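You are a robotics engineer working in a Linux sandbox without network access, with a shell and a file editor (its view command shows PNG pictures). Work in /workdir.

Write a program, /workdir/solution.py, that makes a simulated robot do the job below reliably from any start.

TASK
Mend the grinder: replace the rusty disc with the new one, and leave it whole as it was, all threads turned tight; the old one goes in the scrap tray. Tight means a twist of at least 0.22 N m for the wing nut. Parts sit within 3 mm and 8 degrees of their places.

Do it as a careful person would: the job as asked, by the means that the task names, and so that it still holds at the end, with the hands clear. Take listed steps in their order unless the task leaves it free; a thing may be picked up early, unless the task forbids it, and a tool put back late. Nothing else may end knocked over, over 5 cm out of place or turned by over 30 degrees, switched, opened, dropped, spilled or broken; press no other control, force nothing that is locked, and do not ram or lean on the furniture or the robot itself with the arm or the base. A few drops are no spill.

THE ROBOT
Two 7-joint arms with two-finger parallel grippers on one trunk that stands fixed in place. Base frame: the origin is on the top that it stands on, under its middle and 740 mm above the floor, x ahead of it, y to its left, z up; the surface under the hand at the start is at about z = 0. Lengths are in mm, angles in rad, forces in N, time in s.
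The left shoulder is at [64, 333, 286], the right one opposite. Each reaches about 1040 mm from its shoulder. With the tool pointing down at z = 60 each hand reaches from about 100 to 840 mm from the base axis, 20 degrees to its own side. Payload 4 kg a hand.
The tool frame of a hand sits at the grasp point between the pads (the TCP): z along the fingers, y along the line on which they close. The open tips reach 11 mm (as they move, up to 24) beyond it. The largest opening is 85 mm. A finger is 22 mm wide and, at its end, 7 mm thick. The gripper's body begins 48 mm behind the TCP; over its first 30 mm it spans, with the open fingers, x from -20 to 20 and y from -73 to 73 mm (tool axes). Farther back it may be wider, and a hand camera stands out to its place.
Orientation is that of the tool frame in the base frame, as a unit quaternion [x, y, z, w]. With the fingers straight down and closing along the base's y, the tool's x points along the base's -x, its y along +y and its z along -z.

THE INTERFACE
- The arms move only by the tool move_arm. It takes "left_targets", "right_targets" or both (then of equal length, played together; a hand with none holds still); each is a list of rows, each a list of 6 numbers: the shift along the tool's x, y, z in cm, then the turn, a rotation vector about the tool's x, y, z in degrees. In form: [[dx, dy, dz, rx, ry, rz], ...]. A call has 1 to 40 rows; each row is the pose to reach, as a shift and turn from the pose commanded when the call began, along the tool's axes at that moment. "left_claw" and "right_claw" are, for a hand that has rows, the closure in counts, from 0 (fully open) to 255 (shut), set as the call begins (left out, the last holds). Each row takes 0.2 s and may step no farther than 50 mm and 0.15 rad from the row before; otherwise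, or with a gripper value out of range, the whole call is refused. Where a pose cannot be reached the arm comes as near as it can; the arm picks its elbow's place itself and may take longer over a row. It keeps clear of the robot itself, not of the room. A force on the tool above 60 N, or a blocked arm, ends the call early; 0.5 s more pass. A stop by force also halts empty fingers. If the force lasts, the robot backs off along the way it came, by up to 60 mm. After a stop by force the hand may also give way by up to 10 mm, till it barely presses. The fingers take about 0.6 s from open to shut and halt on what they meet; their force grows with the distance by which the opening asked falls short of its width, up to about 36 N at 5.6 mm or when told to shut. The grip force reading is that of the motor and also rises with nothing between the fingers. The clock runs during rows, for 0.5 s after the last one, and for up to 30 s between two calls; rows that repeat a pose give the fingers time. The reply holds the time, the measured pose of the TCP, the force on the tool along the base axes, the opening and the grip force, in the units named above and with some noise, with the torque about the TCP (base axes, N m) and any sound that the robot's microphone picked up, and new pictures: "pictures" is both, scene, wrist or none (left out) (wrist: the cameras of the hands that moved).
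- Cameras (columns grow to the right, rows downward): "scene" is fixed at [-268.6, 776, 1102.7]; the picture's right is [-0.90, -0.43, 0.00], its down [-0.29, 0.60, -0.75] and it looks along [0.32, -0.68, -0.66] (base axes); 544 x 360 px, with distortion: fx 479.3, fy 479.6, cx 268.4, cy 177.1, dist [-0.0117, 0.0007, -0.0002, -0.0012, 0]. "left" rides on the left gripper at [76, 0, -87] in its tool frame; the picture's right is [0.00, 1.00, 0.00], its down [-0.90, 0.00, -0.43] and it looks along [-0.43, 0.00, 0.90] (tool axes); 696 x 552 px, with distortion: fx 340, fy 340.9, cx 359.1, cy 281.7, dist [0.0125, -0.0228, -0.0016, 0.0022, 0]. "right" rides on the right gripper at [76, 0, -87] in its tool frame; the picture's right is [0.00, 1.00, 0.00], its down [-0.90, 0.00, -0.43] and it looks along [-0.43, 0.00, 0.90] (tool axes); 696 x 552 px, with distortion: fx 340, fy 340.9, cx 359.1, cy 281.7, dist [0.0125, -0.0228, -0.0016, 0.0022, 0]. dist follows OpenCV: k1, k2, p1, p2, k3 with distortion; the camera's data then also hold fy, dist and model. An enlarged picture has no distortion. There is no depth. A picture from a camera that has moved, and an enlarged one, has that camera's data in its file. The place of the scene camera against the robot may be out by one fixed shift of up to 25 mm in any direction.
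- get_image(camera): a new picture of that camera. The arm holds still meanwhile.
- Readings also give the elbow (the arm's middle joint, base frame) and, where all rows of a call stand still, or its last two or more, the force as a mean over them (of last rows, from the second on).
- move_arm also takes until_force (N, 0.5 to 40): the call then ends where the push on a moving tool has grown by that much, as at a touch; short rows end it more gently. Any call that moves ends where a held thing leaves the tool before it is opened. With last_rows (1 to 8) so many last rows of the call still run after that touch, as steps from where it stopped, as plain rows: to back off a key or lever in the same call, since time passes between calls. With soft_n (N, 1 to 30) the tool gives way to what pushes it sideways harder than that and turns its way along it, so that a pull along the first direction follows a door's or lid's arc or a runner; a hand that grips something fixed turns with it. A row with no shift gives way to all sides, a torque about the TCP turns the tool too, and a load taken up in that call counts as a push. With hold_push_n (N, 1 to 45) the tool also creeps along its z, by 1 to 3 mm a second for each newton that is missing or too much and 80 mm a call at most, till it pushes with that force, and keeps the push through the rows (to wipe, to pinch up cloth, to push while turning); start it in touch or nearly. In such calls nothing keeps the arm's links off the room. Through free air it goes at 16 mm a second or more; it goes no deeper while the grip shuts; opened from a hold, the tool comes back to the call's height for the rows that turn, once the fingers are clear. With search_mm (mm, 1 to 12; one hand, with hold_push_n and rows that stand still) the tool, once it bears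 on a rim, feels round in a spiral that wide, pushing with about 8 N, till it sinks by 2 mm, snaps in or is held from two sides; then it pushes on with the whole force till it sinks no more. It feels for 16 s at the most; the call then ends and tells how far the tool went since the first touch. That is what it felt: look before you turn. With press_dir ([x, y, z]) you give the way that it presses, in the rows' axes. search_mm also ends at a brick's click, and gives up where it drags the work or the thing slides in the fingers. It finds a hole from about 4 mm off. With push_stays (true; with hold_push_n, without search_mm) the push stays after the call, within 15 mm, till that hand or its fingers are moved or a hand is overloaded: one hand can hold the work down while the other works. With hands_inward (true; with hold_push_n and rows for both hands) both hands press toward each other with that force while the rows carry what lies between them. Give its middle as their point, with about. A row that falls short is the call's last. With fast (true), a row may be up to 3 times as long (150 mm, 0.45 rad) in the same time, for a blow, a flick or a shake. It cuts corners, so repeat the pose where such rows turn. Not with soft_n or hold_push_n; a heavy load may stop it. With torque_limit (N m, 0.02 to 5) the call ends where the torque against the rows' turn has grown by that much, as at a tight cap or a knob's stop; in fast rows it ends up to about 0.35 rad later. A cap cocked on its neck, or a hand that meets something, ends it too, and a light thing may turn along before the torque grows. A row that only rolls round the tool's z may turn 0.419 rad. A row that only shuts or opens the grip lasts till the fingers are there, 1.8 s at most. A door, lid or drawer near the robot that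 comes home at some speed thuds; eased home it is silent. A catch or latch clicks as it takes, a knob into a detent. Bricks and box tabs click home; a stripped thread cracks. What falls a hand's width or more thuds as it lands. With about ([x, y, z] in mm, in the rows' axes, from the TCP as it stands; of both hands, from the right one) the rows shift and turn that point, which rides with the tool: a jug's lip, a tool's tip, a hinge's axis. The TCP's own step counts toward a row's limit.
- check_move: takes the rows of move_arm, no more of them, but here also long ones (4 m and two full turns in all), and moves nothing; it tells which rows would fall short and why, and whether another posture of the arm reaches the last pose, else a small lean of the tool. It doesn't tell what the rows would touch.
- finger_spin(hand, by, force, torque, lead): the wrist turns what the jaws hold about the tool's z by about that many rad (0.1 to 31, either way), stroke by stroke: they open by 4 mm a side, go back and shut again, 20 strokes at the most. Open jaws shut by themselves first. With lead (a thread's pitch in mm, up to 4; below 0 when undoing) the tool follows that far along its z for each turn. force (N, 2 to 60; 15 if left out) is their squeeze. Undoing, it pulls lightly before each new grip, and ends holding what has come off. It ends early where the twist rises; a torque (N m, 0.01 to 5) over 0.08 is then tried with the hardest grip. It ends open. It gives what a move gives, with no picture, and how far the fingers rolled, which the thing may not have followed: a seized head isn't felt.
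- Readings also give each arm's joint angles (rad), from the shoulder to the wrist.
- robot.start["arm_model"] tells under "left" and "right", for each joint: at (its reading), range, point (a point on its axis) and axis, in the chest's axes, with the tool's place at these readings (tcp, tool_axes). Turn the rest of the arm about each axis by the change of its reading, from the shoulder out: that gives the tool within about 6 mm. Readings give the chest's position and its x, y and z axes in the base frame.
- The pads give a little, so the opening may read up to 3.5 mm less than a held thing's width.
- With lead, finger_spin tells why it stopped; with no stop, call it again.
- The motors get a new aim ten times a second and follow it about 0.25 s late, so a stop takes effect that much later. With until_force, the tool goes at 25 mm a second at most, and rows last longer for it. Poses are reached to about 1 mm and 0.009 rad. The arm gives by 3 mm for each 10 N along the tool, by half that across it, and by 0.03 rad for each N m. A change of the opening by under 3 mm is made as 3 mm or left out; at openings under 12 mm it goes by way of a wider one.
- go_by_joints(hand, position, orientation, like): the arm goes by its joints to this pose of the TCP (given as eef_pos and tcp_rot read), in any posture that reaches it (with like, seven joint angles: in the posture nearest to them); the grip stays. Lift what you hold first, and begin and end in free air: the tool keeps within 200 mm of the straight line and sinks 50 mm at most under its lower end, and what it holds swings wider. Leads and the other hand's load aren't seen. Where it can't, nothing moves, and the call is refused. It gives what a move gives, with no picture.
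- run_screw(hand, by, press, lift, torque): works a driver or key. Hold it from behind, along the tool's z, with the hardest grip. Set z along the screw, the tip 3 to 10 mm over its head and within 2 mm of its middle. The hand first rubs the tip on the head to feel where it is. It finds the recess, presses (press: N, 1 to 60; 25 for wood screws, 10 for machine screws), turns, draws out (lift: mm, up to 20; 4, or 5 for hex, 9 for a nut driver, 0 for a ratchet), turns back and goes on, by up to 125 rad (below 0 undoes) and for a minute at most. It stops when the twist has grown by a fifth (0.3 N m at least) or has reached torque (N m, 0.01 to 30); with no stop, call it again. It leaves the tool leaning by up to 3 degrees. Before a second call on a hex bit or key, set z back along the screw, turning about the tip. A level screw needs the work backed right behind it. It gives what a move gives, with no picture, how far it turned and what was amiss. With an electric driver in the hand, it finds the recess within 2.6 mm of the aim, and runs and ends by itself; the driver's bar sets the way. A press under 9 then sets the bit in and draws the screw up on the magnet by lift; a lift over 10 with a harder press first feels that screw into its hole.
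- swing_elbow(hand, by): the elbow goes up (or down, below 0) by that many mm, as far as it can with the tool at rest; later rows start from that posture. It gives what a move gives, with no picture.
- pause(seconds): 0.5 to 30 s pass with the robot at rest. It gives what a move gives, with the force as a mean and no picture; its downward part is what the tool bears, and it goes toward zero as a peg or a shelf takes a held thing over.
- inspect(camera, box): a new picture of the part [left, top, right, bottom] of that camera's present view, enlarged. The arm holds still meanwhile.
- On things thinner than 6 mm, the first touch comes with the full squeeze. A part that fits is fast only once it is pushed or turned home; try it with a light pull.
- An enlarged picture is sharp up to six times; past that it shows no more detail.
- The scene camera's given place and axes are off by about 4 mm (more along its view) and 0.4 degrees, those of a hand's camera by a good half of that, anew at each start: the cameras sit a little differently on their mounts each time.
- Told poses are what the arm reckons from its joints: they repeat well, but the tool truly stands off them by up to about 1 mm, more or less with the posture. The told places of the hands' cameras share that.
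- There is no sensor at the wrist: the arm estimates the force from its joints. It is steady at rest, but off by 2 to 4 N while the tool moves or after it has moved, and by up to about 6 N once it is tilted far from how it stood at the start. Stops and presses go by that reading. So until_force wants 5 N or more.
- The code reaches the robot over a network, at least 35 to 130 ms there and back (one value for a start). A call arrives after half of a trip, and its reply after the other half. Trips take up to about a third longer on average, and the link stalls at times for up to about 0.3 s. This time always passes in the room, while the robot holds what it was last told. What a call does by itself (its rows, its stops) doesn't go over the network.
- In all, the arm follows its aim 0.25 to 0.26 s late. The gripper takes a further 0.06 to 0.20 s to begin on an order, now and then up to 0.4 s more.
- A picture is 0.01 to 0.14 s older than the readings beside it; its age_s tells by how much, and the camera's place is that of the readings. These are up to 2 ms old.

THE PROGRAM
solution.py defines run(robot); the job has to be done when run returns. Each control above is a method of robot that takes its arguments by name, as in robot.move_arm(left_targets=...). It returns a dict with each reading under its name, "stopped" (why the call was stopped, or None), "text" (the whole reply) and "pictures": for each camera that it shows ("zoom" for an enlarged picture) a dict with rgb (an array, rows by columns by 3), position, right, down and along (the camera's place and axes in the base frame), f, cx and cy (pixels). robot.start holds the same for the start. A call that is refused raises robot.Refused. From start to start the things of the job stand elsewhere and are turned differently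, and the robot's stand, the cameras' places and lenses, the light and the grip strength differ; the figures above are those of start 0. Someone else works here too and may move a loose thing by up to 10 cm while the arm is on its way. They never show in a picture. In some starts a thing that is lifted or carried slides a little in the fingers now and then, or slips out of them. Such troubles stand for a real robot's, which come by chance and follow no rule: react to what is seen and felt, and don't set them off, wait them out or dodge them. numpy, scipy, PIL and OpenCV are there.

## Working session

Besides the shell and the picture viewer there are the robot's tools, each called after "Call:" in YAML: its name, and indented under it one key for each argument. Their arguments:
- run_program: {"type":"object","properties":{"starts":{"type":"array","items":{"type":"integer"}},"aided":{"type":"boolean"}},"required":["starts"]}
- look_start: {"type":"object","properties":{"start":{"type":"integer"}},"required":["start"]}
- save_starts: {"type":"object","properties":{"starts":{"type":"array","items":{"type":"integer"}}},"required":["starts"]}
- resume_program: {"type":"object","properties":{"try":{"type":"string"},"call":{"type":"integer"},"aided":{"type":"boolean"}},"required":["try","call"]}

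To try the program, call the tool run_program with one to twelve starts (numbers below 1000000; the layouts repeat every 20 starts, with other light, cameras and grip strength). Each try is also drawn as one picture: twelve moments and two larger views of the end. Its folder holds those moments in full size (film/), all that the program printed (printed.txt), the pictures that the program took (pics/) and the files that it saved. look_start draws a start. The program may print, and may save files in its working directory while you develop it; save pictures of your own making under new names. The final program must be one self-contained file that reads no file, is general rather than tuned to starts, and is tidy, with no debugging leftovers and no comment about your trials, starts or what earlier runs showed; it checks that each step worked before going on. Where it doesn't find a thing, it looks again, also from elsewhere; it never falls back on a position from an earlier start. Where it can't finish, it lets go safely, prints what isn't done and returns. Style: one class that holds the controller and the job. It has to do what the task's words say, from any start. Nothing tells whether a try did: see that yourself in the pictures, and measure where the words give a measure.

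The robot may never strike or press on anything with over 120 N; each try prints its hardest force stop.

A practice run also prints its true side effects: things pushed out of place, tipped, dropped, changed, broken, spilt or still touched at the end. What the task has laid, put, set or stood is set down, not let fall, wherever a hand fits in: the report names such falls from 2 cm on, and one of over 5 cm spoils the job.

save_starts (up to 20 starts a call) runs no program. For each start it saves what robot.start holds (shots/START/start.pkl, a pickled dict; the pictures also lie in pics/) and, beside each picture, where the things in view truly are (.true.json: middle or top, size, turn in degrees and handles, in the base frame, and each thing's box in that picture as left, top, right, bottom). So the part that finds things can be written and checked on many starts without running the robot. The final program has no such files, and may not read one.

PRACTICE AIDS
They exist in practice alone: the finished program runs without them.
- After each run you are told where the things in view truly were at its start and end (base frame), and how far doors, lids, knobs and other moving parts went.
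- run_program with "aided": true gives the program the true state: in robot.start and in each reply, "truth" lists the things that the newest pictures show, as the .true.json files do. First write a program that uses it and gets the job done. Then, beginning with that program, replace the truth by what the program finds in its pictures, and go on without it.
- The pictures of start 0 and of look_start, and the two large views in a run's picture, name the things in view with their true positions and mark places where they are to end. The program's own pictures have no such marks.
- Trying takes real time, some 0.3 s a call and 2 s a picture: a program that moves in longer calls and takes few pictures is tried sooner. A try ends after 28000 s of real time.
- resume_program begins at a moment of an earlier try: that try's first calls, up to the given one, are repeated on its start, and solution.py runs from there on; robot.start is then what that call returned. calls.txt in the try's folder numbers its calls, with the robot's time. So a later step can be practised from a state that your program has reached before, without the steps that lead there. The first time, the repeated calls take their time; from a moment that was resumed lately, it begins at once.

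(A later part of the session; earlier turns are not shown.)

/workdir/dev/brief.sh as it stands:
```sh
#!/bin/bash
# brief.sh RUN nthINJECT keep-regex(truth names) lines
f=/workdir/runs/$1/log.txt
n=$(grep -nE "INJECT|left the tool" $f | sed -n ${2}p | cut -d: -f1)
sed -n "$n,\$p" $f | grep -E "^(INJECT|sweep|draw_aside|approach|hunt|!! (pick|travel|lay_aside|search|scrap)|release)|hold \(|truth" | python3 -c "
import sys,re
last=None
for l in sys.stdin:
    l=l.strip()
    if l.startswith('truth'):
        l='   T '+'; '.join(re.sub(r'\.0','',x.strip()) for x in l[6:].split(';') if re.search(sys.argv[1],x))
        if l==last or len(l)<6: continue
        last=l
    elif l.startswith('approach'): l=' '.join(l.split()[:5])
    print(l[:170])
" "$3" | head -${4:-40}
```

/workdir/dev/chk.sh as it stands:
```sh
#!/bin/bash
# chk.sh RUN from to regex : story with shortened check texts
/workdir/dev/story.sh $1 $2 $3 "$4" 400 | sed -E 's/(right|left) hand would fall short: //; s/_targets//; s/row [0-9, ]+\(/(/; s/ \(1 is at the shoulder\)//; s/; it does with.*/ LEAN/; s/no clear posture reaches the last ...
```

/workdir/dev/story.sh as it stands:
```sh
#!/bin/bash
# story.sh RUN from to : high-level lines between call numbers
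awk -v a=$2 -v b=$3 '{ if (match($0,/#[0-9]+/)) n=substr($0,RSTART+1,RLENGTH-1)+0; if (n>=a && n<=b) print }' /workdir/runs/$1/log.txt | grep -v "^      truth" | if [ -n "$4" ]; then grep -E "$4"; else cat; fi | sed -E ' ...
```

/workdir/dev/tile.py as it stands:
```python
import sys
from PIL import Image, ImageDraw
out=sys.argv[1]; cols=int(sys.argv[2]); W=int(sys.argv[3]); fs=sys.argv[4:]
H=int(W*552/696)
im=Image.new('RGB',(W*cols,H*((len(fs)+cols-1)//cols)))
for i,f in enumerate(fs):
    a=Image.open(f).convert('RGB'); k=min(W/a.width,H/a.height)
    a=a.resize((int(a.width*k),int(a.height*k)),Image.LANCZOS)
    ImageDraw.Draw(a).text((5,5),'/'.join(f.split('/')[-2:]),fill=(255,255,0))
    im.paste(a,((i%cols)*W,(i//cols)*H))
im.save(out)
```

```bash
cd /workdir && dev/brief.sh 025_start87 4 'rusty|tray' 40; echo; dev/brief.sh 025_start90 2 'rusty|tray' 40
```

```text
INJECT rusty disc (157.3 21.0 164.8 | r0.0 p-0.3 y-56.0) in grinder (-104.2 16.8 164.8 | r0.0 p-0.3 y-10.8)
!! scrap: the rusty disc slipped out of the fingers
hunt t635.4 #308  rusty disc
approach t653.1 #311 rusty disc
sweep t653.1 #311 rusty disc
!! pick: neither hand gets hold of the rusty disc where it lies
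!! scrap: neither hand gets hold of the rusty disc where it lies
hunt t673.3 #330  rusty disc
approach t691.3 #333 rusty disc
sweep t691.3 #333 rusty disc
!! pick: neither hand gets hold of the rusty disc where it lies
!! scrap: neither hand gets hold of the rusty disc where it lies
hunt t711.4 #352  rusty disc
approach t729.4 #355 rusty disc
sweep t729.4 #355 rusty disc
!! pick: neither hand gets hold of the rusty disc where it lies
!! scrap: neither hand gets hold of the rusty disc where it lies
hunt t749.6 #374  rusty disc
approach t768.7 #377 rusty disc
sweep t768.7 #377 rusty disc
!! pick: neither hand gets hold of the rusty disc where it lies
!! scrap: neither hand gets hold of the rusty disc where it lies
hunt t788.3 #396  rusty disc
approach t807.6 #399 rusty disc
sweep t807.6 #399 rusty disc
!! pick: neither hand gets hold of the rusty disc where it lies
!! scrap: neither hand gets hold of the rusty disc where it lies
hunt t827.8 #418  rusty disc
approach t845.3 #421 rusty disc
sweep t845.3 #421 rusty disc
!! pick: neither hand gets hold of the rusty disc where it lies
!! scrap: neither hand gets hold of the rusty disc where it lies
hunt t865.5 #440  rusty disc
approach t885.1 #443 rusty disc
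hold (133.0 -10.2 40.8 | r-52.7 p-0.3 y147.8) 8.5 False
approach t901.2 #459 rusty disc
hold (132.0 -9.0 35.5 | r-53.8 p0.2 y146.5) 8.5 False
draw_aside t934.7 #488
!! lay_aside: there is no free spot for the rusty disc
!! scrap: there is no free spot for the rusty disc

INJECT rusty disc (299.4 -90.4 165.8 | r0.1 p-0.1 y-36.5) in grinder (-74.7 -11.4 165.8 | r0.1 p-0.1 y8.5)
!! scrap: the rusty disc slipped out of the fingers
hunt t491.8 #235  rusty disc
approach t531.0 #247 rusty disc
sweep t537.4 #251 rusty disc
!! pick: neither hand gets hold of the rusty disc where it lies
!! scrap: neither hand gets hold of the rusty disc where it lies
   T rusty disc [144, -102, 14] y154 t180 [0, 28]; scrap tray [194, 57, 20] y-23 t0 [0, 40]
approach t591.4 #270 rusty disc
sweep t591.4 #270 rusty disc
!! pick: neither hand gets hold of the rusty disc where it lies
!! scrap: neither hand gets hold of the rusty disc where it lies
hunt t646.4 #294  rusty disc
approach t662.2 #297 rusty disc
hold (179.3 -141.9 40.9 | r-53.1 p0.2 y84.6) 8.5 False
approach t681.6 #317 rusty disc
hold (255.7 -101.4 35.1 | r-54.5 p0.6 y-29.6) 8.5 False
draw_aside t719.4 #348
!! lay_aside: the rusty disc slipped out of the fingers
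!! scrap: the rusty disc slipped out of the fingers
hunt t881.5 #1035  rusty disc
hunt t1038.4 #1851  rusty disc
```

```bash
cd /workdir && grep -E "^   #[0-9]+ t[0-9.]+ l " runs/025_start84/log.txt | tail -7 | cut -c1-220; grep -E "^   #75[0-9] check" runs/025_start84/log.txt | head -2 | cut -c1-300; echo; EL=1 dev/chk.sh 025_start90 344 400 '' 230 | grep -v support | awk '/check/{c++; if(c>8) next} {print}' | head -40
```

```text
   #356 t704.8 l 3  (115.1 193.3 479.0 | r-0.2 p0.3 y-160.5) F[2.2, -0.1, 0.0] Tz-0.1 o85.2 j7 -1.26 el[-59, 429, 677] 
   #357 t706.0 l 3  (28.3 183.9 479.2 | r0.0 p0.5 y-179.2) F[0.9, 0.5, 0.0] Tz-0.02 o85.2 j7 -1.24 el[-65, 459, 667] 
   #358 t707.1 l 3  (-5.0 196.0 478.8 | r-0.2 p0.1 y157.7) F[0.6, -0.3, -0.6] Tz-0.13 o85.2 j7 -1.01 el[-47, 480, 664] 
   #359 t708.4 l 3  (-15.6 200.7 478.6 | r-0.3 p0.0 y143.0) F[1.2, 0.0, 0.1] Tz-0.25 o85.2 j7 -0.86 el[-27, 489, 666] 
   #445 t810.7 l 3  (-30.0 209.8 478.6 | r-0.3 p-0.3 y122.2) F[0.8, -0.1, 0.6] Tz-0.09 o85.2 j7 -0.63 el[-4, 497, 667] 
   #446 t811.9 l 3  (-42.3 220.6 478.7 | r-0.3 p-0.2 y101.2) F[2.2, -1.4, 0.1] Tz-0.06 o85.2 j7 -0.41 el[24, 502, 668] 
   #447 t812.9 l 2  (-46.1 224.7 478.6 | r-0.2 p-0.1 y94.5) F[1.3, -0.1, 0.4] Tz-0.04 o85.2 j7 -0.33 el[31, 504, 668] 
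   #750 check left_targets 34 left hand would fall short: row 16, 17, 18, 19, 20, 21, 22, 23, 24, 25, 26, 27, 28, 29, 30, 31, 32, 33, 34 (row 16: joint 6 at its end (1 is at the shoulder); short by 38.0 mm and 0.017 rad; another posture of the arm reaches the last pose)
   #751 check left_targets 34 left hand would fall short: row 16, 17, 18, 19, 20, 21, 22, 23, 24, 25, 26, 27, 28, 29, 30, 31, 32, 33, 34 (row 16: joint 6 at its end (1 is at the shoulder); short by 38.0 mm and 0.017 rad; another posture of the arm reaches the last pose)

 #344 t715.7 r 1  (258.8 -98.4 34.8 | r-53.8 p0.9 y-30.2) o30.1 el[198, 30, 454] 
 #345 t716.6 r 1  (258.1 -99.3 34.7 | r-53.6 p1.1 y-30.0) o30.4 el[198, 30, 456] 
 #346 t717.4 r 1  (258.1 -99.5 34.8 | r-53.4 p1.4 y-30.1) o30.8 el[198, 29, 457] 
 #347 t718.2 r 1  (258.1 -99.6 34.9 | r-53.3 p1.5 y-30.0) o30.8 el[198, 29, 457] 
 #348 t719.4 r 1 c255 (259.3 -103.6 37.1 | r-54.4 p0.8 y-30.7) o14.0 el[200, 30, 454] 
draw_aside t719.4 #348
 #349 t724.0 r 15 uf22 (270.2 -88.2 55.3 | r-54.2 p0.8 y-30.6) o9.5 el[201, 27, 458] 
 #350 t725.4 r 3  (295.3 -46.9 88.6 | r-53.6 p0.8 y-30.5) o7.9 el[210, 26, 454] 
lay_aside t725.4 #350
check_grasp t725.4 #350
 held at True (268.1 -85.2 59.6 | r144.3 p0.5 y146.6) grasp (-3.5 -4.5 -54.9 | r90.7 p-1.5 y177.3)
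 #353 t730.1 l 3  (210.9 333.8 480.2 | r-0.1 p0.2 y-118.6) o85.1 el[-57, 446, 673] 
 #354 t732.1 l 3  (185.8 248.0 480.0 | r0.1 p0.1 y-141.7) o85.1 el[-30, 449, 679] 
 #355 t733.3 l 3  (129.4 200.7 479.5 | r-0.1 p0.5 y-153.8) o85.1 el[-24, 453, 680] 
 #356 t734.5 l 3  (38.1 183.1 479.0 | r-0.2 p0.5 y-173.1) o85.1 el[-14, 471, 675] 
 #357 t735.7 l 3  (-6.9 197.1 478.9 | r-0.0 p0.1 y163.4) o85.1 el[6, 489, 672] 
 #358 t736.7 l 2  (-14.1 201.5 479.0 | r0.0 p0.0 y155.8) o85.1 el[12, 492, 671] 
 #359 check right 23 (row 4: joint 3, 6 at its end; short by 44.0 mm and 0.0 rad; OTHER)
 #361 t739.0 l 3  (17.2 186.4 478.9 | r0.0 p0.0 y179.3) o85.1 el[-7, 478, 674] 
 #362 t740.2 l 3  (107.5 188.7 479.1 | r-0.1 p-0.3 y-157.3) o85.1 el[-18, 455, 680] 
 #363 t741.6 l 3  (168.4 229.9 479.2 | r0.2 p-0.1 y-145.9) o85.1 el[-30, 450, 679] 
 #364 t742.8 l 3  (209.0 313.4 480.0 | r-0.0 p-0.3 y-126.3) o85.1 el[-50, 448, 674] 
 #365 t744.0 l 3  (206.8 361.1 479.8 | r0.0 p-0.3 y-102.9) o85.1 el[-74, 439, 670] 
 #366 t745.0 l 2  (205.0 368.9 479.7 | r-0.1 p0.2 y-95.3) o85.1 el[-79, 430, 670] 
 #367 check right 23 (row 4: joint 3, 6 at its end; short by 44.0 mm and 0.0 rad; OTHER)
 #369 t746.6 l 3  (209.5 348.2 479.8 | r-0.1 p0.1 y-118.5) o85.1 el[-61, 453, 669] 
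 #370 t747.9 l 3  (203.2 286.3 479.4 | r-0.1 p0.1 y-141.9) o85.1 el[-34, 458, 676] 
 #371 t749.1 l 3  (158.6 221.9 479.2 | r-0.3 p0.4 y-153.4) o85.1 el[-20, 455, 679] 
 #372 t750.4 l 3  (73.0 181.2 478.8 | r-0.2 p0.3 y-164.9) o85.1 el[-12, 462, 679] 
 #373 t751.6 l 3  (-2.4 194.6 479.0 | r-0.1 p0.5 y179.4) o85.1 el[-8, 486, 671] 
 #374 t752.8 l 3  (-37.6 215.8 479.0 | r-0.1 p0.4 y156.0) o85.1 el[11, 502, 667] 
 #375 t754.0 l 3  (-46.3 224.6 478.7 | r0.2 p0.1 y140.4) o85.1 el[33, 505, 668] 
 #376 t755.3 l 0 {'hand': 'left', 'by': 100} (-46.1 224.2 478.7 | r0.1 p0.0 y140.5) o85.1 el[69, 494, 673] left hand out of reach, approached as far as the arm can: row 1
 #377 check right 24 (row 4: joint 3, 6 at its end; short by 44.0 mm and 0.0 rad; OTHER)
 #378 check right 32 (row 4: joint 3, 6 at its end; short by 44.0 mm and 0.0 rad; OTHER)
 #379 check right 22 (row 4: joint 3, 6 at its end; short by 44.0 mm and 0.0 rad; OTHER)
 #380 check right 31 (row 4: joint 3, 6 at its end; short by 44.0 mm and 0.0 rad; OTHER)
 #381 check right 35 (row 4: joint 3, 6 at its end; short by 44.0 mm and 0.0 rad; OTHER)
 #394 t758.5 r 40  (295.6 -47.5 182.4 | r-53.9 p1.0 y-30.4) o0.0 el[199, 1, 507] stopped in (right hand): the held thing left the tool
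!! lay_aside: the rusty disc slipped out of the fingers
```

```bash
cd /workdir && EL=1 dev/chk.sh 025_start87 484 520 '' 210 | grep -v support | awk '/check (left|right)/{c++; if(c>4) next} {print}' | head -24; echo; grep -E "support" runs/025_start87/log.txt | awk '$1=="#310"||$1=="#311"||$1=="#443"' | tail -4;  grep -m1 found runs/025_start87/log.txt; echo; dev/brief.sh 025_start95 6 'nut' 12;  grep -B3 -m1 "^sweep" runs/025_start95/log.txt | cut -c1-200; grep -A8 -m1 "^sweep" runs/025_start95/log.txt | cut -c1-220
```

```text
 #485 t929.2 l 1  (119.1 -30.1 53.3 | r-53.9 p0.2 y147.1) o30.4 el[19, -42, 478] 
 #486 t932.8 l 15 uf10 (132.4 -9.7 35.8 | r-53.9 p0.2 y147.1) o30.4 el[25, -43, 478] 
 #487 t933.6 l 1  (132.2 -9.8 35.7 | r-53.7 p0.1 y147.1) o30.4 el[25, -43, 478] 
 #488 t934.7 l 1 c255 (132.6 -9.4 38.0 | r-54.7 p0.1 y147.1) o14.8 el[24, -44, 475] 
draw_aside t934.7 #488
 #489 t938.8 l 15 uf22 (121.1 -25.6 55.7 | r-54.0 p0.3 y147.3) o10.4 el[19, -40, 482] 
 #490 t940.0 l 3  (93.8 -66.7 90.8 | r-53.1 p0.2 y146.8) o8.0 el[7, -39, 480] 
lay_aside t940.0 #490
check_grasp t940.0 #490
 held at True (121.8 -24.0 59.0 | r148.5 p-16.9 y-60.6) grasp (0.1 -5.2 -59.9 | r91.8 p-31.7 y177.8)
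 #493 t943.1 r 7  (286.1 -556.5 479.7 | r0.1 p-0.3 y104.0) o85.2 el[72, -344, 706] 
 #494 check left 27 (row 26: the arm would meet the robot's body; short by 44.0 mm and 0.471 rad; OTHER)
 #495 check left 29 (row 25: joint 4 at its end; short by 8.0 mm and 0.035 rad; NOPOST)
 #497 t944.8 r 4  (219.9 -606.9 479.3 | r-0.2 p-0.0 y89.7) o85.2 el[67, -344, 706] 
 #498 check left 30 (row 26: joint 4 at its end; short by 10.0 mm and 0.035 rad; NOPOST)
!! lay_aside: there is no free spot for the rusty disc
!! take: there is no free spot for the rusty disc
!! scrap: there is no free spot for the rusty disc
withdraw t944.8 #498
 #499 t950.2 l 24 uf22 (68.0 -106.9 126.3 | r-53.4 p0.3 y146.8) o8.0 el[-7, -46, 463] 
lay_aside t950.2 #499
check_grasp t950.2 #499
 held at True (95.7 -64.8 93.8 | r148.6 p-19.3 y-62.7) grasp (0.1 -4.0 -59.9 | r90.3 p-34.6 y179.0)
 #501 check left 32 (row 2: the arm would meet the robot's body; short by 12.0 mm and 0.0 rad; NOPOST)

      #311 support 0.90 at (160.6 33.3 29.4 | r178.1 p-1.1 y-60.0)
      #443 support 0.94 at (160.6 33.7 29.9 | r179.1 p-1.0 y-92.2)
      found [('grinder', '(220.7 -63.0 0.0 | r0.0 p0.0 y-44.8)'), ('new disc', '(260.1 -315.2 -0.6 | r0.0 p0.0 y-10.0)'), ('scrap tray', '(91.9 125.8 -1.2 | r0.2 p-0.2 y137.8)')]

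INJECT second wing nut (260.4 0.3 191.2 | r0.1 p-0.3 y143.7) in grinder (-66.6 25.6 191.2 | r0.1 p-0.3 y-171.3)
hunt t1099.0 #614  second wing nut
   T wing nut [262, -11, 23] y-140 t0 [12, 34]; wing nut [341, -115, 152] y108 t0 [141, 163]
approach t1118.5 #617 second wing
sweep t1118.5 #617 second wing nut
!! pick: neither hand gets hold of the second wing nut where it lies
hunt t1167.8 #649  second wing nut
approach t1191.5 #652 second wing
sweep t1191.5 #652 second wing nut
!! pick: neither hand gets hold of the second wing nut where it lies
hunt t1243.3 #689  second wing nut
approach t1267.0 #692 second wing
take t1118.5 #617 second wing nut (238.5 -14.0 141.0 | r0.0 p0.0 y-45.0)
pick t1118.5 #617 second wing nut (238.5 -14.0 141.0 | r0.0 p0.0 y-45.0)
approach t1118.5 #617 second wing nut (238.5 -14.0 141.0 | r0.0 p0.0 y-45.0)
sweep t1118.5 #617 second wing nut
sweep t1118.5 #617 second wing nut
   #619 t1127.5 r 3 {'right_claw': 255} (256.2 1.4 256.0 | r0.0 p0.0 y-143.6) F[1.1, -1.3, -3.3] Tz-0.12 o0.0 j7 0.07 el[9, -163, 669] 
   #620 t1128.7 r 3 {'right_claw': 255} (251.3 13.3 255.0 | r0.0 p0.0 y-167.3) F[1.4, -2.5, -2.7] Tz0.01 o0.0 j7 -0.30 el[-6, -143, 657] 
   #621 t1129.8 r 3 {'right_claw': 255} (245.6 25.0 255.6 | r-0.1 p0.1 y168.9) F[0.9, -2.3, -2.5] Tz0.18 o0.0 j7 -0.68 el[-22, -122, 643] 
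   #622 t1131.1 r 3 {'right_claw': 255} (239.8 36.9 255.1 | r-0.1 p0.2 y145.2) F[-0.3, -2.5, -2.7] Tz0.29 o0.0 j7 -1.03 el[-41, -96, 621] 
   #623 t1132.2 r 3 {'right_claw': 255} (234.6 49.3 255.9 | r-0.3 p0.2 y121.7) F[-1.3, -2.2, -3.8] Tz0.21 o0.0 j7 -1.41 el[-55, -73, 599] 
   #624 t1133.4 r 3 {'right_claw': 255} (229.6 61.2 255.4 | r0.0 p0.0 y97.9) F[0.8, -3.4, -2.3] Tz-0.02 o0.0 j7 -1.84 el[-56, -67, 593] 
   #625 t1134.5 r 3 {'right_claw': 255} (227.5 64.8 255.0 | r-0.2 p15.4 y90.1) F[-1.0, 0.1, -0.4] Tz0.3 o0.0 j7 -2.16 el[-31, -33, 570] 
   #626 t1135.7 r 3 {'right_claw': 255} (228.0 64.7 254.5 | r-0.4 p37.4 y89.9) F[-1.0, -1.1, -2.7] Tz0.17 o0.0 j7 -2.20 el[2, 31, 494] 
```

```bash
cd /workdir && dev/chk.sh 025_start95 626 900 '#[0-9]+ t[0-9].*uf|^sweep|check' 200 | head -24; grep "support" runs/025_start95/log.txt | awk '$1=="#616"||$1=="#617"' | tail -2; python3 dev/tile.py dev/t.png 2 600 $(ls runs/025_start95/v0617* | tail -1) $(ls runs/025_start87/v0443* | tail -1)
```

```text
sweep t1191.5 #652 nut
 #653 check right 29 (row 26: the arm would meet the other arm; short by 28.0 mm and 0.0 rad; OTHER)
 #654 check right 32 (row 25: joint 6 at its end; short by 0.0 mm and 0.157 rad; OTHER)
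 #655 check right 32 (row 25: joint 6 at its end; short by 0.0 mm and 0.157 rad; OTHER)
 #656 check right 32 (row 25: joint 6 at its end; short by 0.0 mm and 0.175 rad; OTHER)
 #657 check right 32 (row 25: joint 6 at its end; short by 0.0 mm and 0.105 rad; OTHER)
sweep t1267.0 #692 nut
 #693 check right 29 (row 26: the arm would meet the other arm; short by 31.0 mm and 0.0 rad; OTHER)
 #694 check right 32 (row 25: joint 6 at its end; short by 0.0 mm and 0.157 rad; OTHER)
 #695 check right 32 (row 25: joint 6 at its end; short by 0.0 mm and 0.175 rad; OTHER)
 #696 check right 32 (row 25: joint 6 at its end; short by 0.0 mm and 0.175 rad; OTHER)
 #697 check right 32 (row 25: joint 6 at its end; short by 0.0 mm and 0.105 rad; OTHER)
 #700 check left 26 (row 24: joint 4 at its end; short by 51.0 mm and 0.0 rad; NOPOST LEAN
 #701 check left 26 (row 25: joint 4, 7 at its end; short by 31.0 mm and 0.0 rad; NOPOST LEAN
 #702 check left 26 (row 24: joint 4 at its end; short by 21.0 mm and 0.0 rad; NOPOST LEAN
 #703 check left 26 (row 26: joint 4 at its end; short by 83.0 mm and 0.0 rad; NOPOST LEAN
 #704 check left 24 (row 21: joint 4 at its end; short by 33.0 mm and 0.279 rad; NOPOST LEAN
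sweep t1321.9 #726 nut
 #727 check right 29 (row 26: the arm would meet the other arm; short by 31.0 mm and 0.0 rad; OTHER)
 #728 check right 32 (row 25: joint 6 at its end; short by 0.0 mm and 0.157 rad; OTHER)
 #729 check right 32 (row 25: joint 6 at its end; short by 0.0 mm and 0.175 rad; OTHER)
 #730 check right 32 (row 25: joint 6 at its end; short by 0.0 mm and 0.175 rad; OTHER)
 #731 check right 32 (row 25: joint 6 at its end; short by 0.0 mm and 0.105 rad; OTHER)
 #734 check left 26 (row 24: joint 4 at its end; short by 51.0 mm and 0.0 rad; NOPOST LEAN
      #617 support 0.94 at (260.8 -12.4 10.2 | r0.1 p-1.3 y-139.9)
```

View /workdir/dev/t.png

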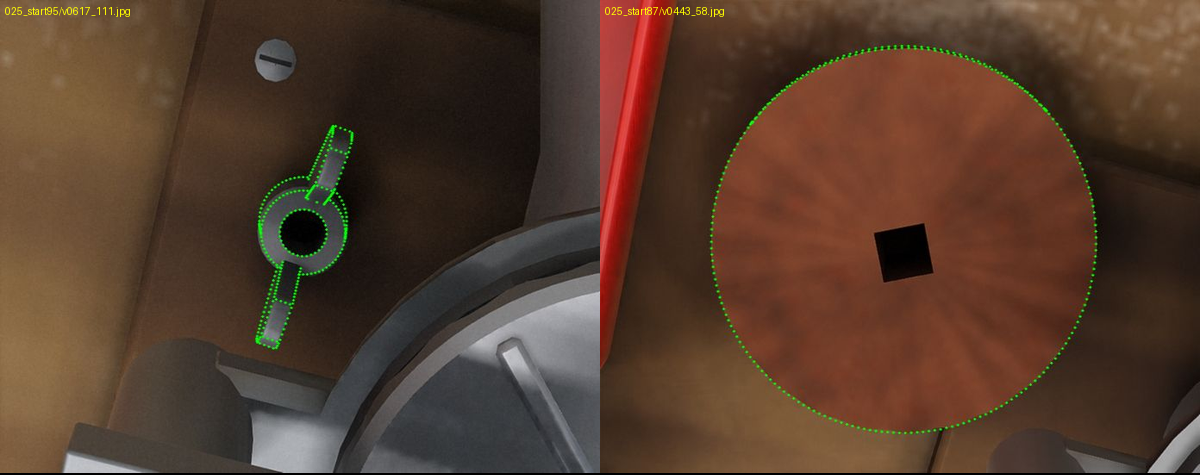

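```bash
cd /workdir && dev/chk.sh 025_start95 626 690 'until_force|^sweep|!! travel|out of reach' 200 | grep -v "by': 100" | head; grep -hoE "wing nut \[[^]]*\] y[-0-9.]* t0 \[1[0-3]\.0, [0-9.]*\]" runs/0*/log.txt | sort | uniq -c | head -5; grep -hoE "(disc|bridge) \[[^]]*\] y[-0-9.]* t(0|180) \[(9|1[0-3])\.0, [0-9.]*\]" runs/0*/log.txt | sort | uniq -c | head; echo; dev/brief.sh 025_start92 2 'disc' 40
```

```text
 #629 t1144.0 r 24 uf8 (227.3 7.4 36.4 | r-0.2 p44.8 y90.2) o0.0 stopped in (right hand): the force on the tool changed by as much as was asked; the commanded pose now lies on the row's line, as far a
 #631 t1150.5 r 24 uf22 (228.1 49.6 78.4 | r0.2 p45.2 y90.4) o14.0 
sweep t1191.5 #652 nut
 #669 t1219.0 r 24 uf8 (228.7 6.4 36.6 | r0.1 p45.0 y89.9) o0.0 stopped in (right hand): the force on the tool changed by as much as was asked; the commanded pose now lies on the row's line, as far al
 #671 t1225.5 r 24 uf22 (228.9 49.3 78.0 | r0.1 p45.0 y89.8) o14.0 
     16 wing nut [262.0, -11.0, 23.0] y-140.0 t0 [12.0, 34.0]
      7 wing nut [288.0, -120.0, 23.0] y-165.0 t0 [12.0, 34.0]

INJECT rusty disc (286.6 -18.9 165.4 | r-0.0 p-0.1 y-33.2) in grinder (-133.4 30.9 165.4 | r-0.0 p-0.1 y11.7)
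!! scrap: the rusty disc slipped out of the fingers
hunt t530.0 #252  rusty disc
   T new disc [458, -331, 14] y-43 t0 [0, 28]; rusty disc [218, -120, 14] y75 t180 [0, 28]
approach t547.5 #255 rusty disc
hold (187.9 -77.5 41.1 | r53.8 p-0.8 y-145.7) 8.5 False
approach t555.0 #265 rusty disc
sweep t555.0 #265 rusty disc
!! pick: neither hand gets hold of the rusty disc where it lies
!! scrap: neither hand gets hold of the rusty disc where it lies
hunt t607.8 #289  rusty disc
approach t624.4 #292 rusty disc
hold (211.0 -93.2 41.1 | r53.9 p-0.4 y-152.8) 8.5 False
approach t637.9 #307 rusty disc
sweep t637.9 #307 rusty disc
!! pick: neither hand gets hold of the rusty disc where it lies
!! scrap: neither hand gets hold of the rusty disc where it lies
hunt t690.3 #340  rusty disc
approach t705.1 #343 rusty disc
hold (206.1 -96.0 36.1 | r54.1 p-0.5 y-150.9) 8.5 False
approach t719.1 #358 rusty disc
hold (221.3 -88.9 35.6 | r53.4 p-0.1 y-168.5) 8.5 False
draw_aside t740.8 #374
release t768.4 #388 (380.0 220.0 -0.5 | r0.0 p0.0 y102.1)
   T new disc [458, -331, 14] y-43 t0 [0, 28]; rusty disc [381, 220, 14] y-29 t0 [0, 28]
approach t772.2 #392 rusty disc
hold (382.0 218.1 40.3 | r-0.7 p-0.2 y-118.3) 29.7 True
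approach t784.4 #403 rusty disc
hold (380.0 219.4 39.6 | r-0.1 p0.1 y-118.9) 29.7 True
draw_aside t798.7 #418
   T new disc [458, -331, 14] y-43 t0 [0, 28]; rusty disc [243, 50, 103] y-26 t0 [89, 118]
release t816.6 #428 (261.1 90.4 3.5 | r0.0 p0.0 y64.3)
   T new disc [458, -331, 14] y-43 t0 [0, 28]; rusty disc [262, 90, 18] y-26 t0 [4, 32]
approach t820.4 #432 new disc
hold (458.1 -330.1 38.5 | r-0.0 p0.0 y-169.8) 29.7 True
approach t826.5 #436 new disc
hold (456.6 -330.7 39.7 | r-0.0 p0.1 y-163.0) 29.7 True
draw_aside t838.2 #448
INJECT new disc (340.9 -189.6 144.7 | r0.1 p0.2 y45.9) in grinder (25.6 -51.6 144.7 | r0.1 p0.2 y90.8)
hunt t873.2 #473  new disc
```

```bash
cd /workdir; python3 dev/tile.py dev/t.png 3 440 shots/{4,2,14,0,10,8}/pics/000_scene.png
```

```text
(no output)
```

View /workdir/dev/t.png

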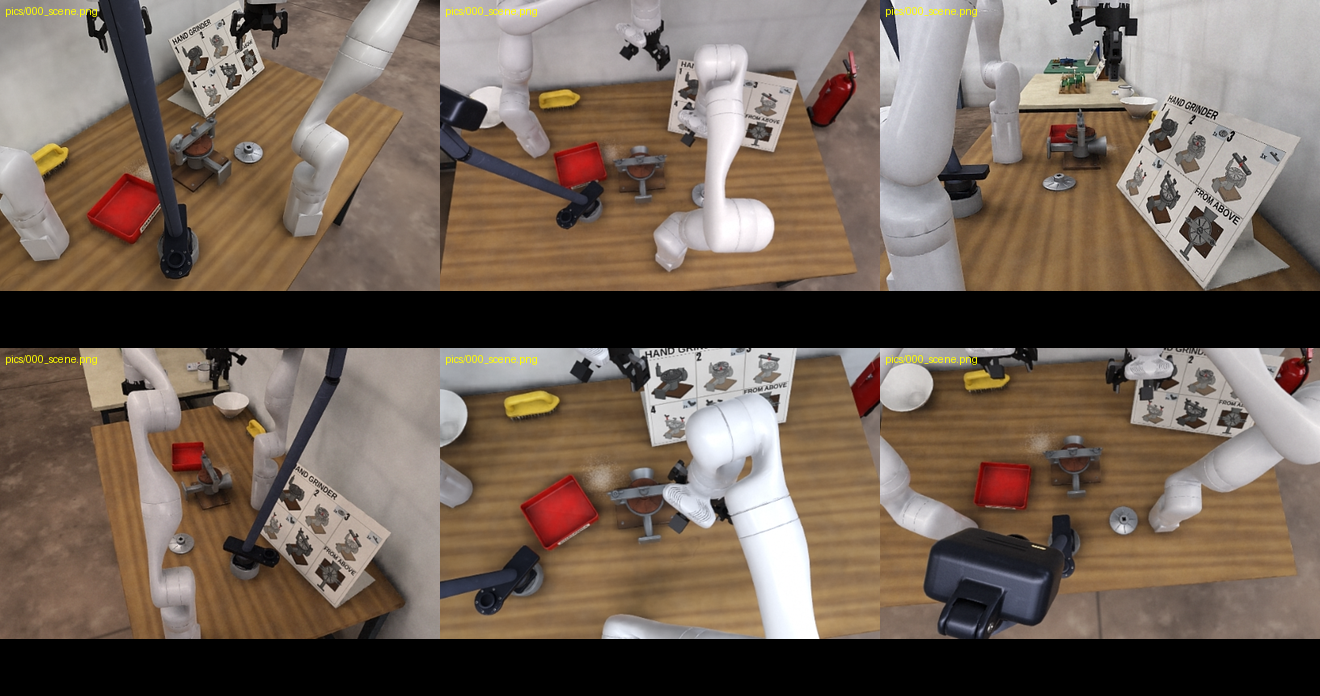

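```bash
cd /workdir && wc -l src/*.py && cat src/a_head.py src/b_models.py
```

```text
   190 src/a_head.py
   110 src/b_models.py
   476 src/c_motion.py
   144 src/d_vision.py
   486 src/e_find.py
   639 src/f_job.py
  2045 total
"""Mend the hand grinder: swap its rusty disc for the new one and build it up again.

Lengths are in mm and angles in degrees. A pose is a 4 x 4 matrix in the base frame.
A part's frame lies in the middle of its foot, with z up and x along its length.
A hand's frame lies at the TCP, with z toward the wrist and x the way that its camera looks.
"""
import contextlib
import functools
import itertools

import cv2
import numpy as np
from scipy import ndimage
from scipy.spatial import ConvexHull
from scipy.spatial.transform import Rotation


# ---------------------------------------------------------------- geometry

def pose_at(x=0.0, y=0.0, z=0.0, yaw=0.0, roll=0.0, pitch=0.0):
    pose = np.eye(4)
    pose[:3, :3] = Rotation.from_euler("xyz", [roll, pitch, yaw], degrees=True).as_matrix()
    pose[:3, 3] = x, y, z
    return pose


def moved(pose, points):
    return np.asarray(points, float) @ pose[:3, :3].T + pose[:3, 3]


def moved_by_each(poses, points):
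    return points @ poses[:, :3, :3].transpose(0, 2, 1) + poses[:, None, :3, 3]


def shifted(pose, x=0.0, y=0.0, z=0.0):
    return pose_at(x, y, z) @ pose


def yaw_of(pose):
    return float(np.degrees(np.arctan2(pose[1, 0], pose[0, 0])))


def tilt_of(pose):
    return float(np.degrees(np.arccos(np.clip(pose[2, 2], -1, 1))))


def wrapped(angle, period=360.0):
    return (angle + period / 2) % period - period / 2


def levelled(pose):
    """The upright pose at the same place and heading."""
    return pose_at(*pose[:3, 3], yaw_of(pose))


def backed(pose, by):
    return pose @ pose_at(z=by)


def swung(pose, centre, angle):
    """The pose turned about the upright through this point."""
    return pose_at(*centre[:2], yaw=angle) @ shifted(pose, -centre[0], -centre[1])


def bearing(start, end):
    return float(np.degrees(np.arctan2(end[1] - start[1], end[0] - start[0])))


def apart(one, other):
    """Level distance between two poses."""
    return float(np.linalg.norm(one[:2, 3] - other[:2, 3]))


def distances(points, point):
    return np.linalg.norm(np.asarray(points) - point, axis=-1)


def angle_between(one, other):
    return float(np.degrees(Rotation.from_matrix(one[:3, :3].T @ other[:3, :3]).magnitude()))


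def first_of(option):
    return option[0]


def glide(start, end, step=45.0):
    """Poses along the straight way from start to end, spaced as the arm's rows need them."""
    turn = Rotation.from_matrix(start[:3, :3].T @ end[:3, :3]).as_rotvec()
    shift = end[:3, 3] - start[:3, 3]
    count = int(max(1, np.ceil(np.linalg.norm(shift) / step), np.ceil(np.linalg.norm(turn) / 0.14)))
    poses = []
    for share in np.arange(1, count + 1) / count:
        pose = shifted(start, *shift * share)
        pose[:3, :3] = start[:3, :3] @ Rotation.from_rotvec(turn * share).as_matrix()
        poses.append(pose)
    return poses


def ring(radius, z, x=0.0, y=0.0, sides=32):
    a = np.arange(sides) * 2 * np.pi / sides
    return np.c_[x + radius * np.cos(a), y + radius * np.sin(a), np.full(sides, float(z))]


def square(side, z):
    return np.array([[1, 1, 0], [-1, 1, 0], [-1, -1, 0], [1, -1, 0]]) * side / 2 + [0, 0, z]


def turned(profile, x=0.0, y=0.0, sides=32):
    """Corners of a body of revolution from its (radius, z) profile."""
    return np.vstack([ring(r, z, x, y, sides) for r, z in profile])


def block(xs, ys, zs):
    return np.array([[x, y, z] for x in xs for y in ys for z in zs], float)


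def make_shape(bodies, loops=(), lines=(), spacing=1.5):
    """Edge model of a part: convex bodies, rims of holes on upward faces and plain lines."""
    edges, planes = [], []
    for corners in bodies:
        hull = ConvexHull(corners)
        planes.append(np.unique(np.round(hull.equations, 6), axis=0))
        normals = hull.equations[:, :3]
        for face, neighbours in enumerate(hull.neighbors):
            for k, other in enumerate(neighbours):
                if other > face and normals[face] @ normals[other] < 0.9999:
                    a, b = corners[np.delete(hull.simplices[face], k)]
                    edges.append((a, b, normals[face], normals[other],
                                  normals[face] @ normals[other] < 0.8, 1.0))
    up = np.array([0.0, 0.0, 1.0])
    for loop in loops:
        edges += [(a, b, up, up, True, 2.0) for a, b in zip(loop, np.roll(loop, -1, axis=0))]
    edges += [(np.array(a, float), np.array(b, float), 0 * up, 0 * up, True, 1.0) for a, b in lines]
    samples = []
    for a, b, one, other, sharp, weight in edges:
        length = np.linalg.norm(b - a)
        count = max(1, round(length / spacing))
        for k in range(count):
            samples.append([*(a + (b - a) * (k + 0.5) / count), *(b - a) / length, *one, *other,
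                            sharp, weight * length / count])
    samples = np.array(samples)
    return {"bodies": list(bodies), "planes": planes, "points": samples[:, :3],
            "tangents": samples[:, 3:6], "one": samples[:, 6:9], "other": samples[:, 9:12],
            "sharp": samples[:, 12] > 0, "weights": samples[:, 13]}


def lowest(shape, pose):
    return float(moved(pose, np.vstack(shape["bodies"]))[:, 2].min())


def topmost(shape, pose):
    return float(moved(pose, np.vstack(shape["bodies"]))[:, 2].max())


def grounded(shape, pose):
    """The pose raised or lowered till the shape just rests on the bench."""
    return shifted(pose, z=-lowest(shape, pose))


def gap_between(shape, pose, things, enough=30.0):
    """Least distance from a shape to the (shape, pose) things; below 0 where they overlap."""
    least = enough
    for other, place in things:
        relative = np.linalg.inv(place) @ pose
        for edges, solid, motion in ((shape, other, relative), (other, shape, np.linalg.inv(relative))):
            points = moved(motion, edges["points"])
            for body, planes in zip(solid["bodies"], solid["planes"]):
                margin = max(least, 0)
                near = np.all((points > body.min(axis=0) - margin) & (points < body.max(axis=0) + margin), axis=1)
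                if near.any():
                    least = min(least, (points[near] @ planes[:, :3].T + planes[:, 3]).max(axis=1).min())
    return float(least)


def union(*things):
    """One shape made of several (shape, pose) things."""
    whole = {key: [] for key in things[0][0]}
    for shape, pose in things:
        turn = pose[:3, :3].T
        whole["bodies"] += [moved(pose, body) for body in shape["bodies"]]
        whole["planes"] += [planes @ np.linalg.inv(pose) for planes in shape["planes"]]
        whole["points"].append(moved(pose, shape["points"]))
        for key in ("tangents", "one", "other"):
            whole[key].append(shape[key] @ turn)
        for key in ("sharp", "weights"):
            whole[key].append(shape[key])
    return {key: value if key in ("bodies", "planes") else np.concatenate(value)
            for key, value in whole.items()}


# ---------------------------------------------------------------- the parts

STUD_X = 72.0
STUD_TOP = 151.0
SHAFT_TOP = 122.2
DISC_Z = 100.0
BRIDGE_Z = 130.0
NUT_Z = 141.0
PITCH = 1.25
NUT_WIDTH = 16.3
NUT_GRIP = 26.0
TRAY_FLOOR = 4.0
FLIP = np.diag([-1.0, 1.0, -1.0, 1.0])


def nut_shape():
    wing = [(6.2, 3.0), (8.5, 1.0), (18.9, 10.5), (20.9, 13.9), (20.2, 19.4), (18.2, 21.5),
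            (11.0, 20.5), (6.2, 10.0)]
    wings = [np.array([[s * x, y, z] for x, z in wing for y in (-1.8, 1.8)]) for s in (1, -1)]
    return make_shape([turned([(8.4, 0), (7.9, 10.1)])] + wings, [ring(4.4, 10.1)], spacing=1.0)


def bridge_shape():
    bar = block((-86, 86), (-12, 12), (0, 11))
    boss = turned([(11.5, 11), (10, 22)])
    stem = turned([(3.9, 22), (3.9, 36)], sides=16)
    handle = np.vstack([block((-16, 16), (-1.5, 1.5), (35.7, 44.3)),
                        block((-14.3, 14.3), (-3.2, 3.2), (35.7, 44.3)),
                        block((-14.3, 14.3), (-1.5, 1.5), (34, 46))])
    return make_shape([bar, boss, stem, handle], [ring(4.8, 11, s * STUD_X) for s in (1, -1)])


def disc_shape():
    plate = turned([(47.5, 0.5), (47.5, 7.5), (15, 13.4)], sides=64)
    return make_shape([plate, turned([(15, 13.4), (15, 28)], sides=48)], [square(12.9, 28)])


def frame_shape():
    """The grinder without its disc, bridge and nuts."""
    bodies = [turned([(48, 93), (48, DISC_Z)], sides=64), turned([(53, 93.2), (53, 93.4)], sides=64),
              np.vstack([square(11.8, DISC_Z), square(11.8, 119.2), square(8.5, SHAFT_TOP)])]
    for x in (STUD_X, -STUD_X):
        bodies.append(turned([(11, 80.5), (11, BRIDGE_Z)], x))
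        bodies.append(turned([(3.9, BRIDGE_Z), (3.9, STUD_TOP - 1.4), (3, STUD_TOP)], x, sides=24))
    return make_shape(bodies)


def stand_shape():
    """What carries the grinder's frame: the column, with the funnel on one side and the leg on the other."""
    funnel = moved(pose_at(z=49, roll=-90), turned([(18, 25), (36, 83)]))
    return make_shape([turned([(28, 10), (28, 85)]), turned([(53, 85), (53, 93)]), funnel,
                       block((-STUD_X, STUD_X), (-10, 10), (81, 92)), block((-14, 14), (-103, -25), (38, 60)),
                       block((-27, 27), (-113, -103), (20, 79))], spacing=3.0)


def slab_shape(x, y, top):
    return make_shape([block((-x, x), (-y, y), (top - 10, top))], spacing=x / 25)


def tray_shape():
    walls = [block((s * 82, s * 85), (-70, 70), (0, 40)) for s in (1, -1)]
    walls += [block((-80, 80), (s * 72, s * 75), (0, 40)) for s in (1, -1)]
    return make_shape(walls, spacing=4.0)


def pad_shape(inner=42.5, face=(44.0, 49.0), root=-26.5, tip=11.0, lip=(10.0, 8.9)):
    """Straight edges of the fully open finger pads, in the tool frame."""
    lines = []
    for s in (1, -1):
        lines += [((11, s * face[0], root + 1), (11, s * face[0], tip - 6)),
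                  ((11, s * face[1], root + 1), (11, s * face[1], tip - 6)),
                  ((11, s * (face[0] + 0.7), root), (11, s * (face[1] - 0.7), root)),
                  ((-11, s * inner, root + 4), (-11, s * inner, tip - 7)),
                  ((-5, s * inner, tip), (5, s * inner, tip)),
                  ((lip[0], s * (inner + 1.5), lip[1]), (lip[0], s * (face[1] - 0.7), lip[1]))]
    return make_shape([], lines=lines, spacing=0.8)


def tip_reach(opening):
    """How far the finger tips stand beyond the TCP at this opening."""
    return 24.35 - 57.15 + np.sqrt(57.15 ** 2 - (opening / 2 - 5.8) ** 2)


def opening_for(width):
    """How far the fingers open to pass a thing of this width."""
    return max(AJAR, round(width + 22))


def gripper_bodies(opening):
    """Convex hulls of the fingers and what they hang on, in the tool frame."""
    half, tip = opening / 2, tip_reach(opening)
    bodies = [block((-22, 22), (-40, 40), (-97, -48))]
    for s in (1, -1):
        pad = np.vstack([block((-11, 11), (s * half, s * (half + 7.5)), (tip - 38, tip - 4)),
                         block((-7, 7), (s * half, s * (half + 7.5)), (tip,))])
        back = block((-8, 8), (s * (half + 7), s * (half + 14)), (tip - 38, tip - 8))
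        link = np.vstack([block((-15, 15), (s * (half + 2), s * (half + 20)), (tip - 48, tip - 35)),
                          block((-20, 20), (s * 6, s * 45), (-95, -62)),
                          block((-14, 14), (s * (half + 34),), (tip - 55,)),
                          block((-14, 14), (s * (half * 0.4 + 57),), (-88,))])
        bodies += [pad, back, link]
    return bodies


@functools.cache
def hand_shape(opening):
    """The gripper with its camera and the wrist, in the hand's frame."""
    bodies = [turned([(41, -97), (48, -350)], sides=12), block((-57, -35), (-18, 18), (-122, -84)),
              block((35, 95), (-14, 14), (-120, -83)), block((35, 78), (-45, 45), (-168, -130))]
    return make_shape([moved(FLIP, body) for body in bodies + gripper_bodies(opening)], spacing=6.0)
```

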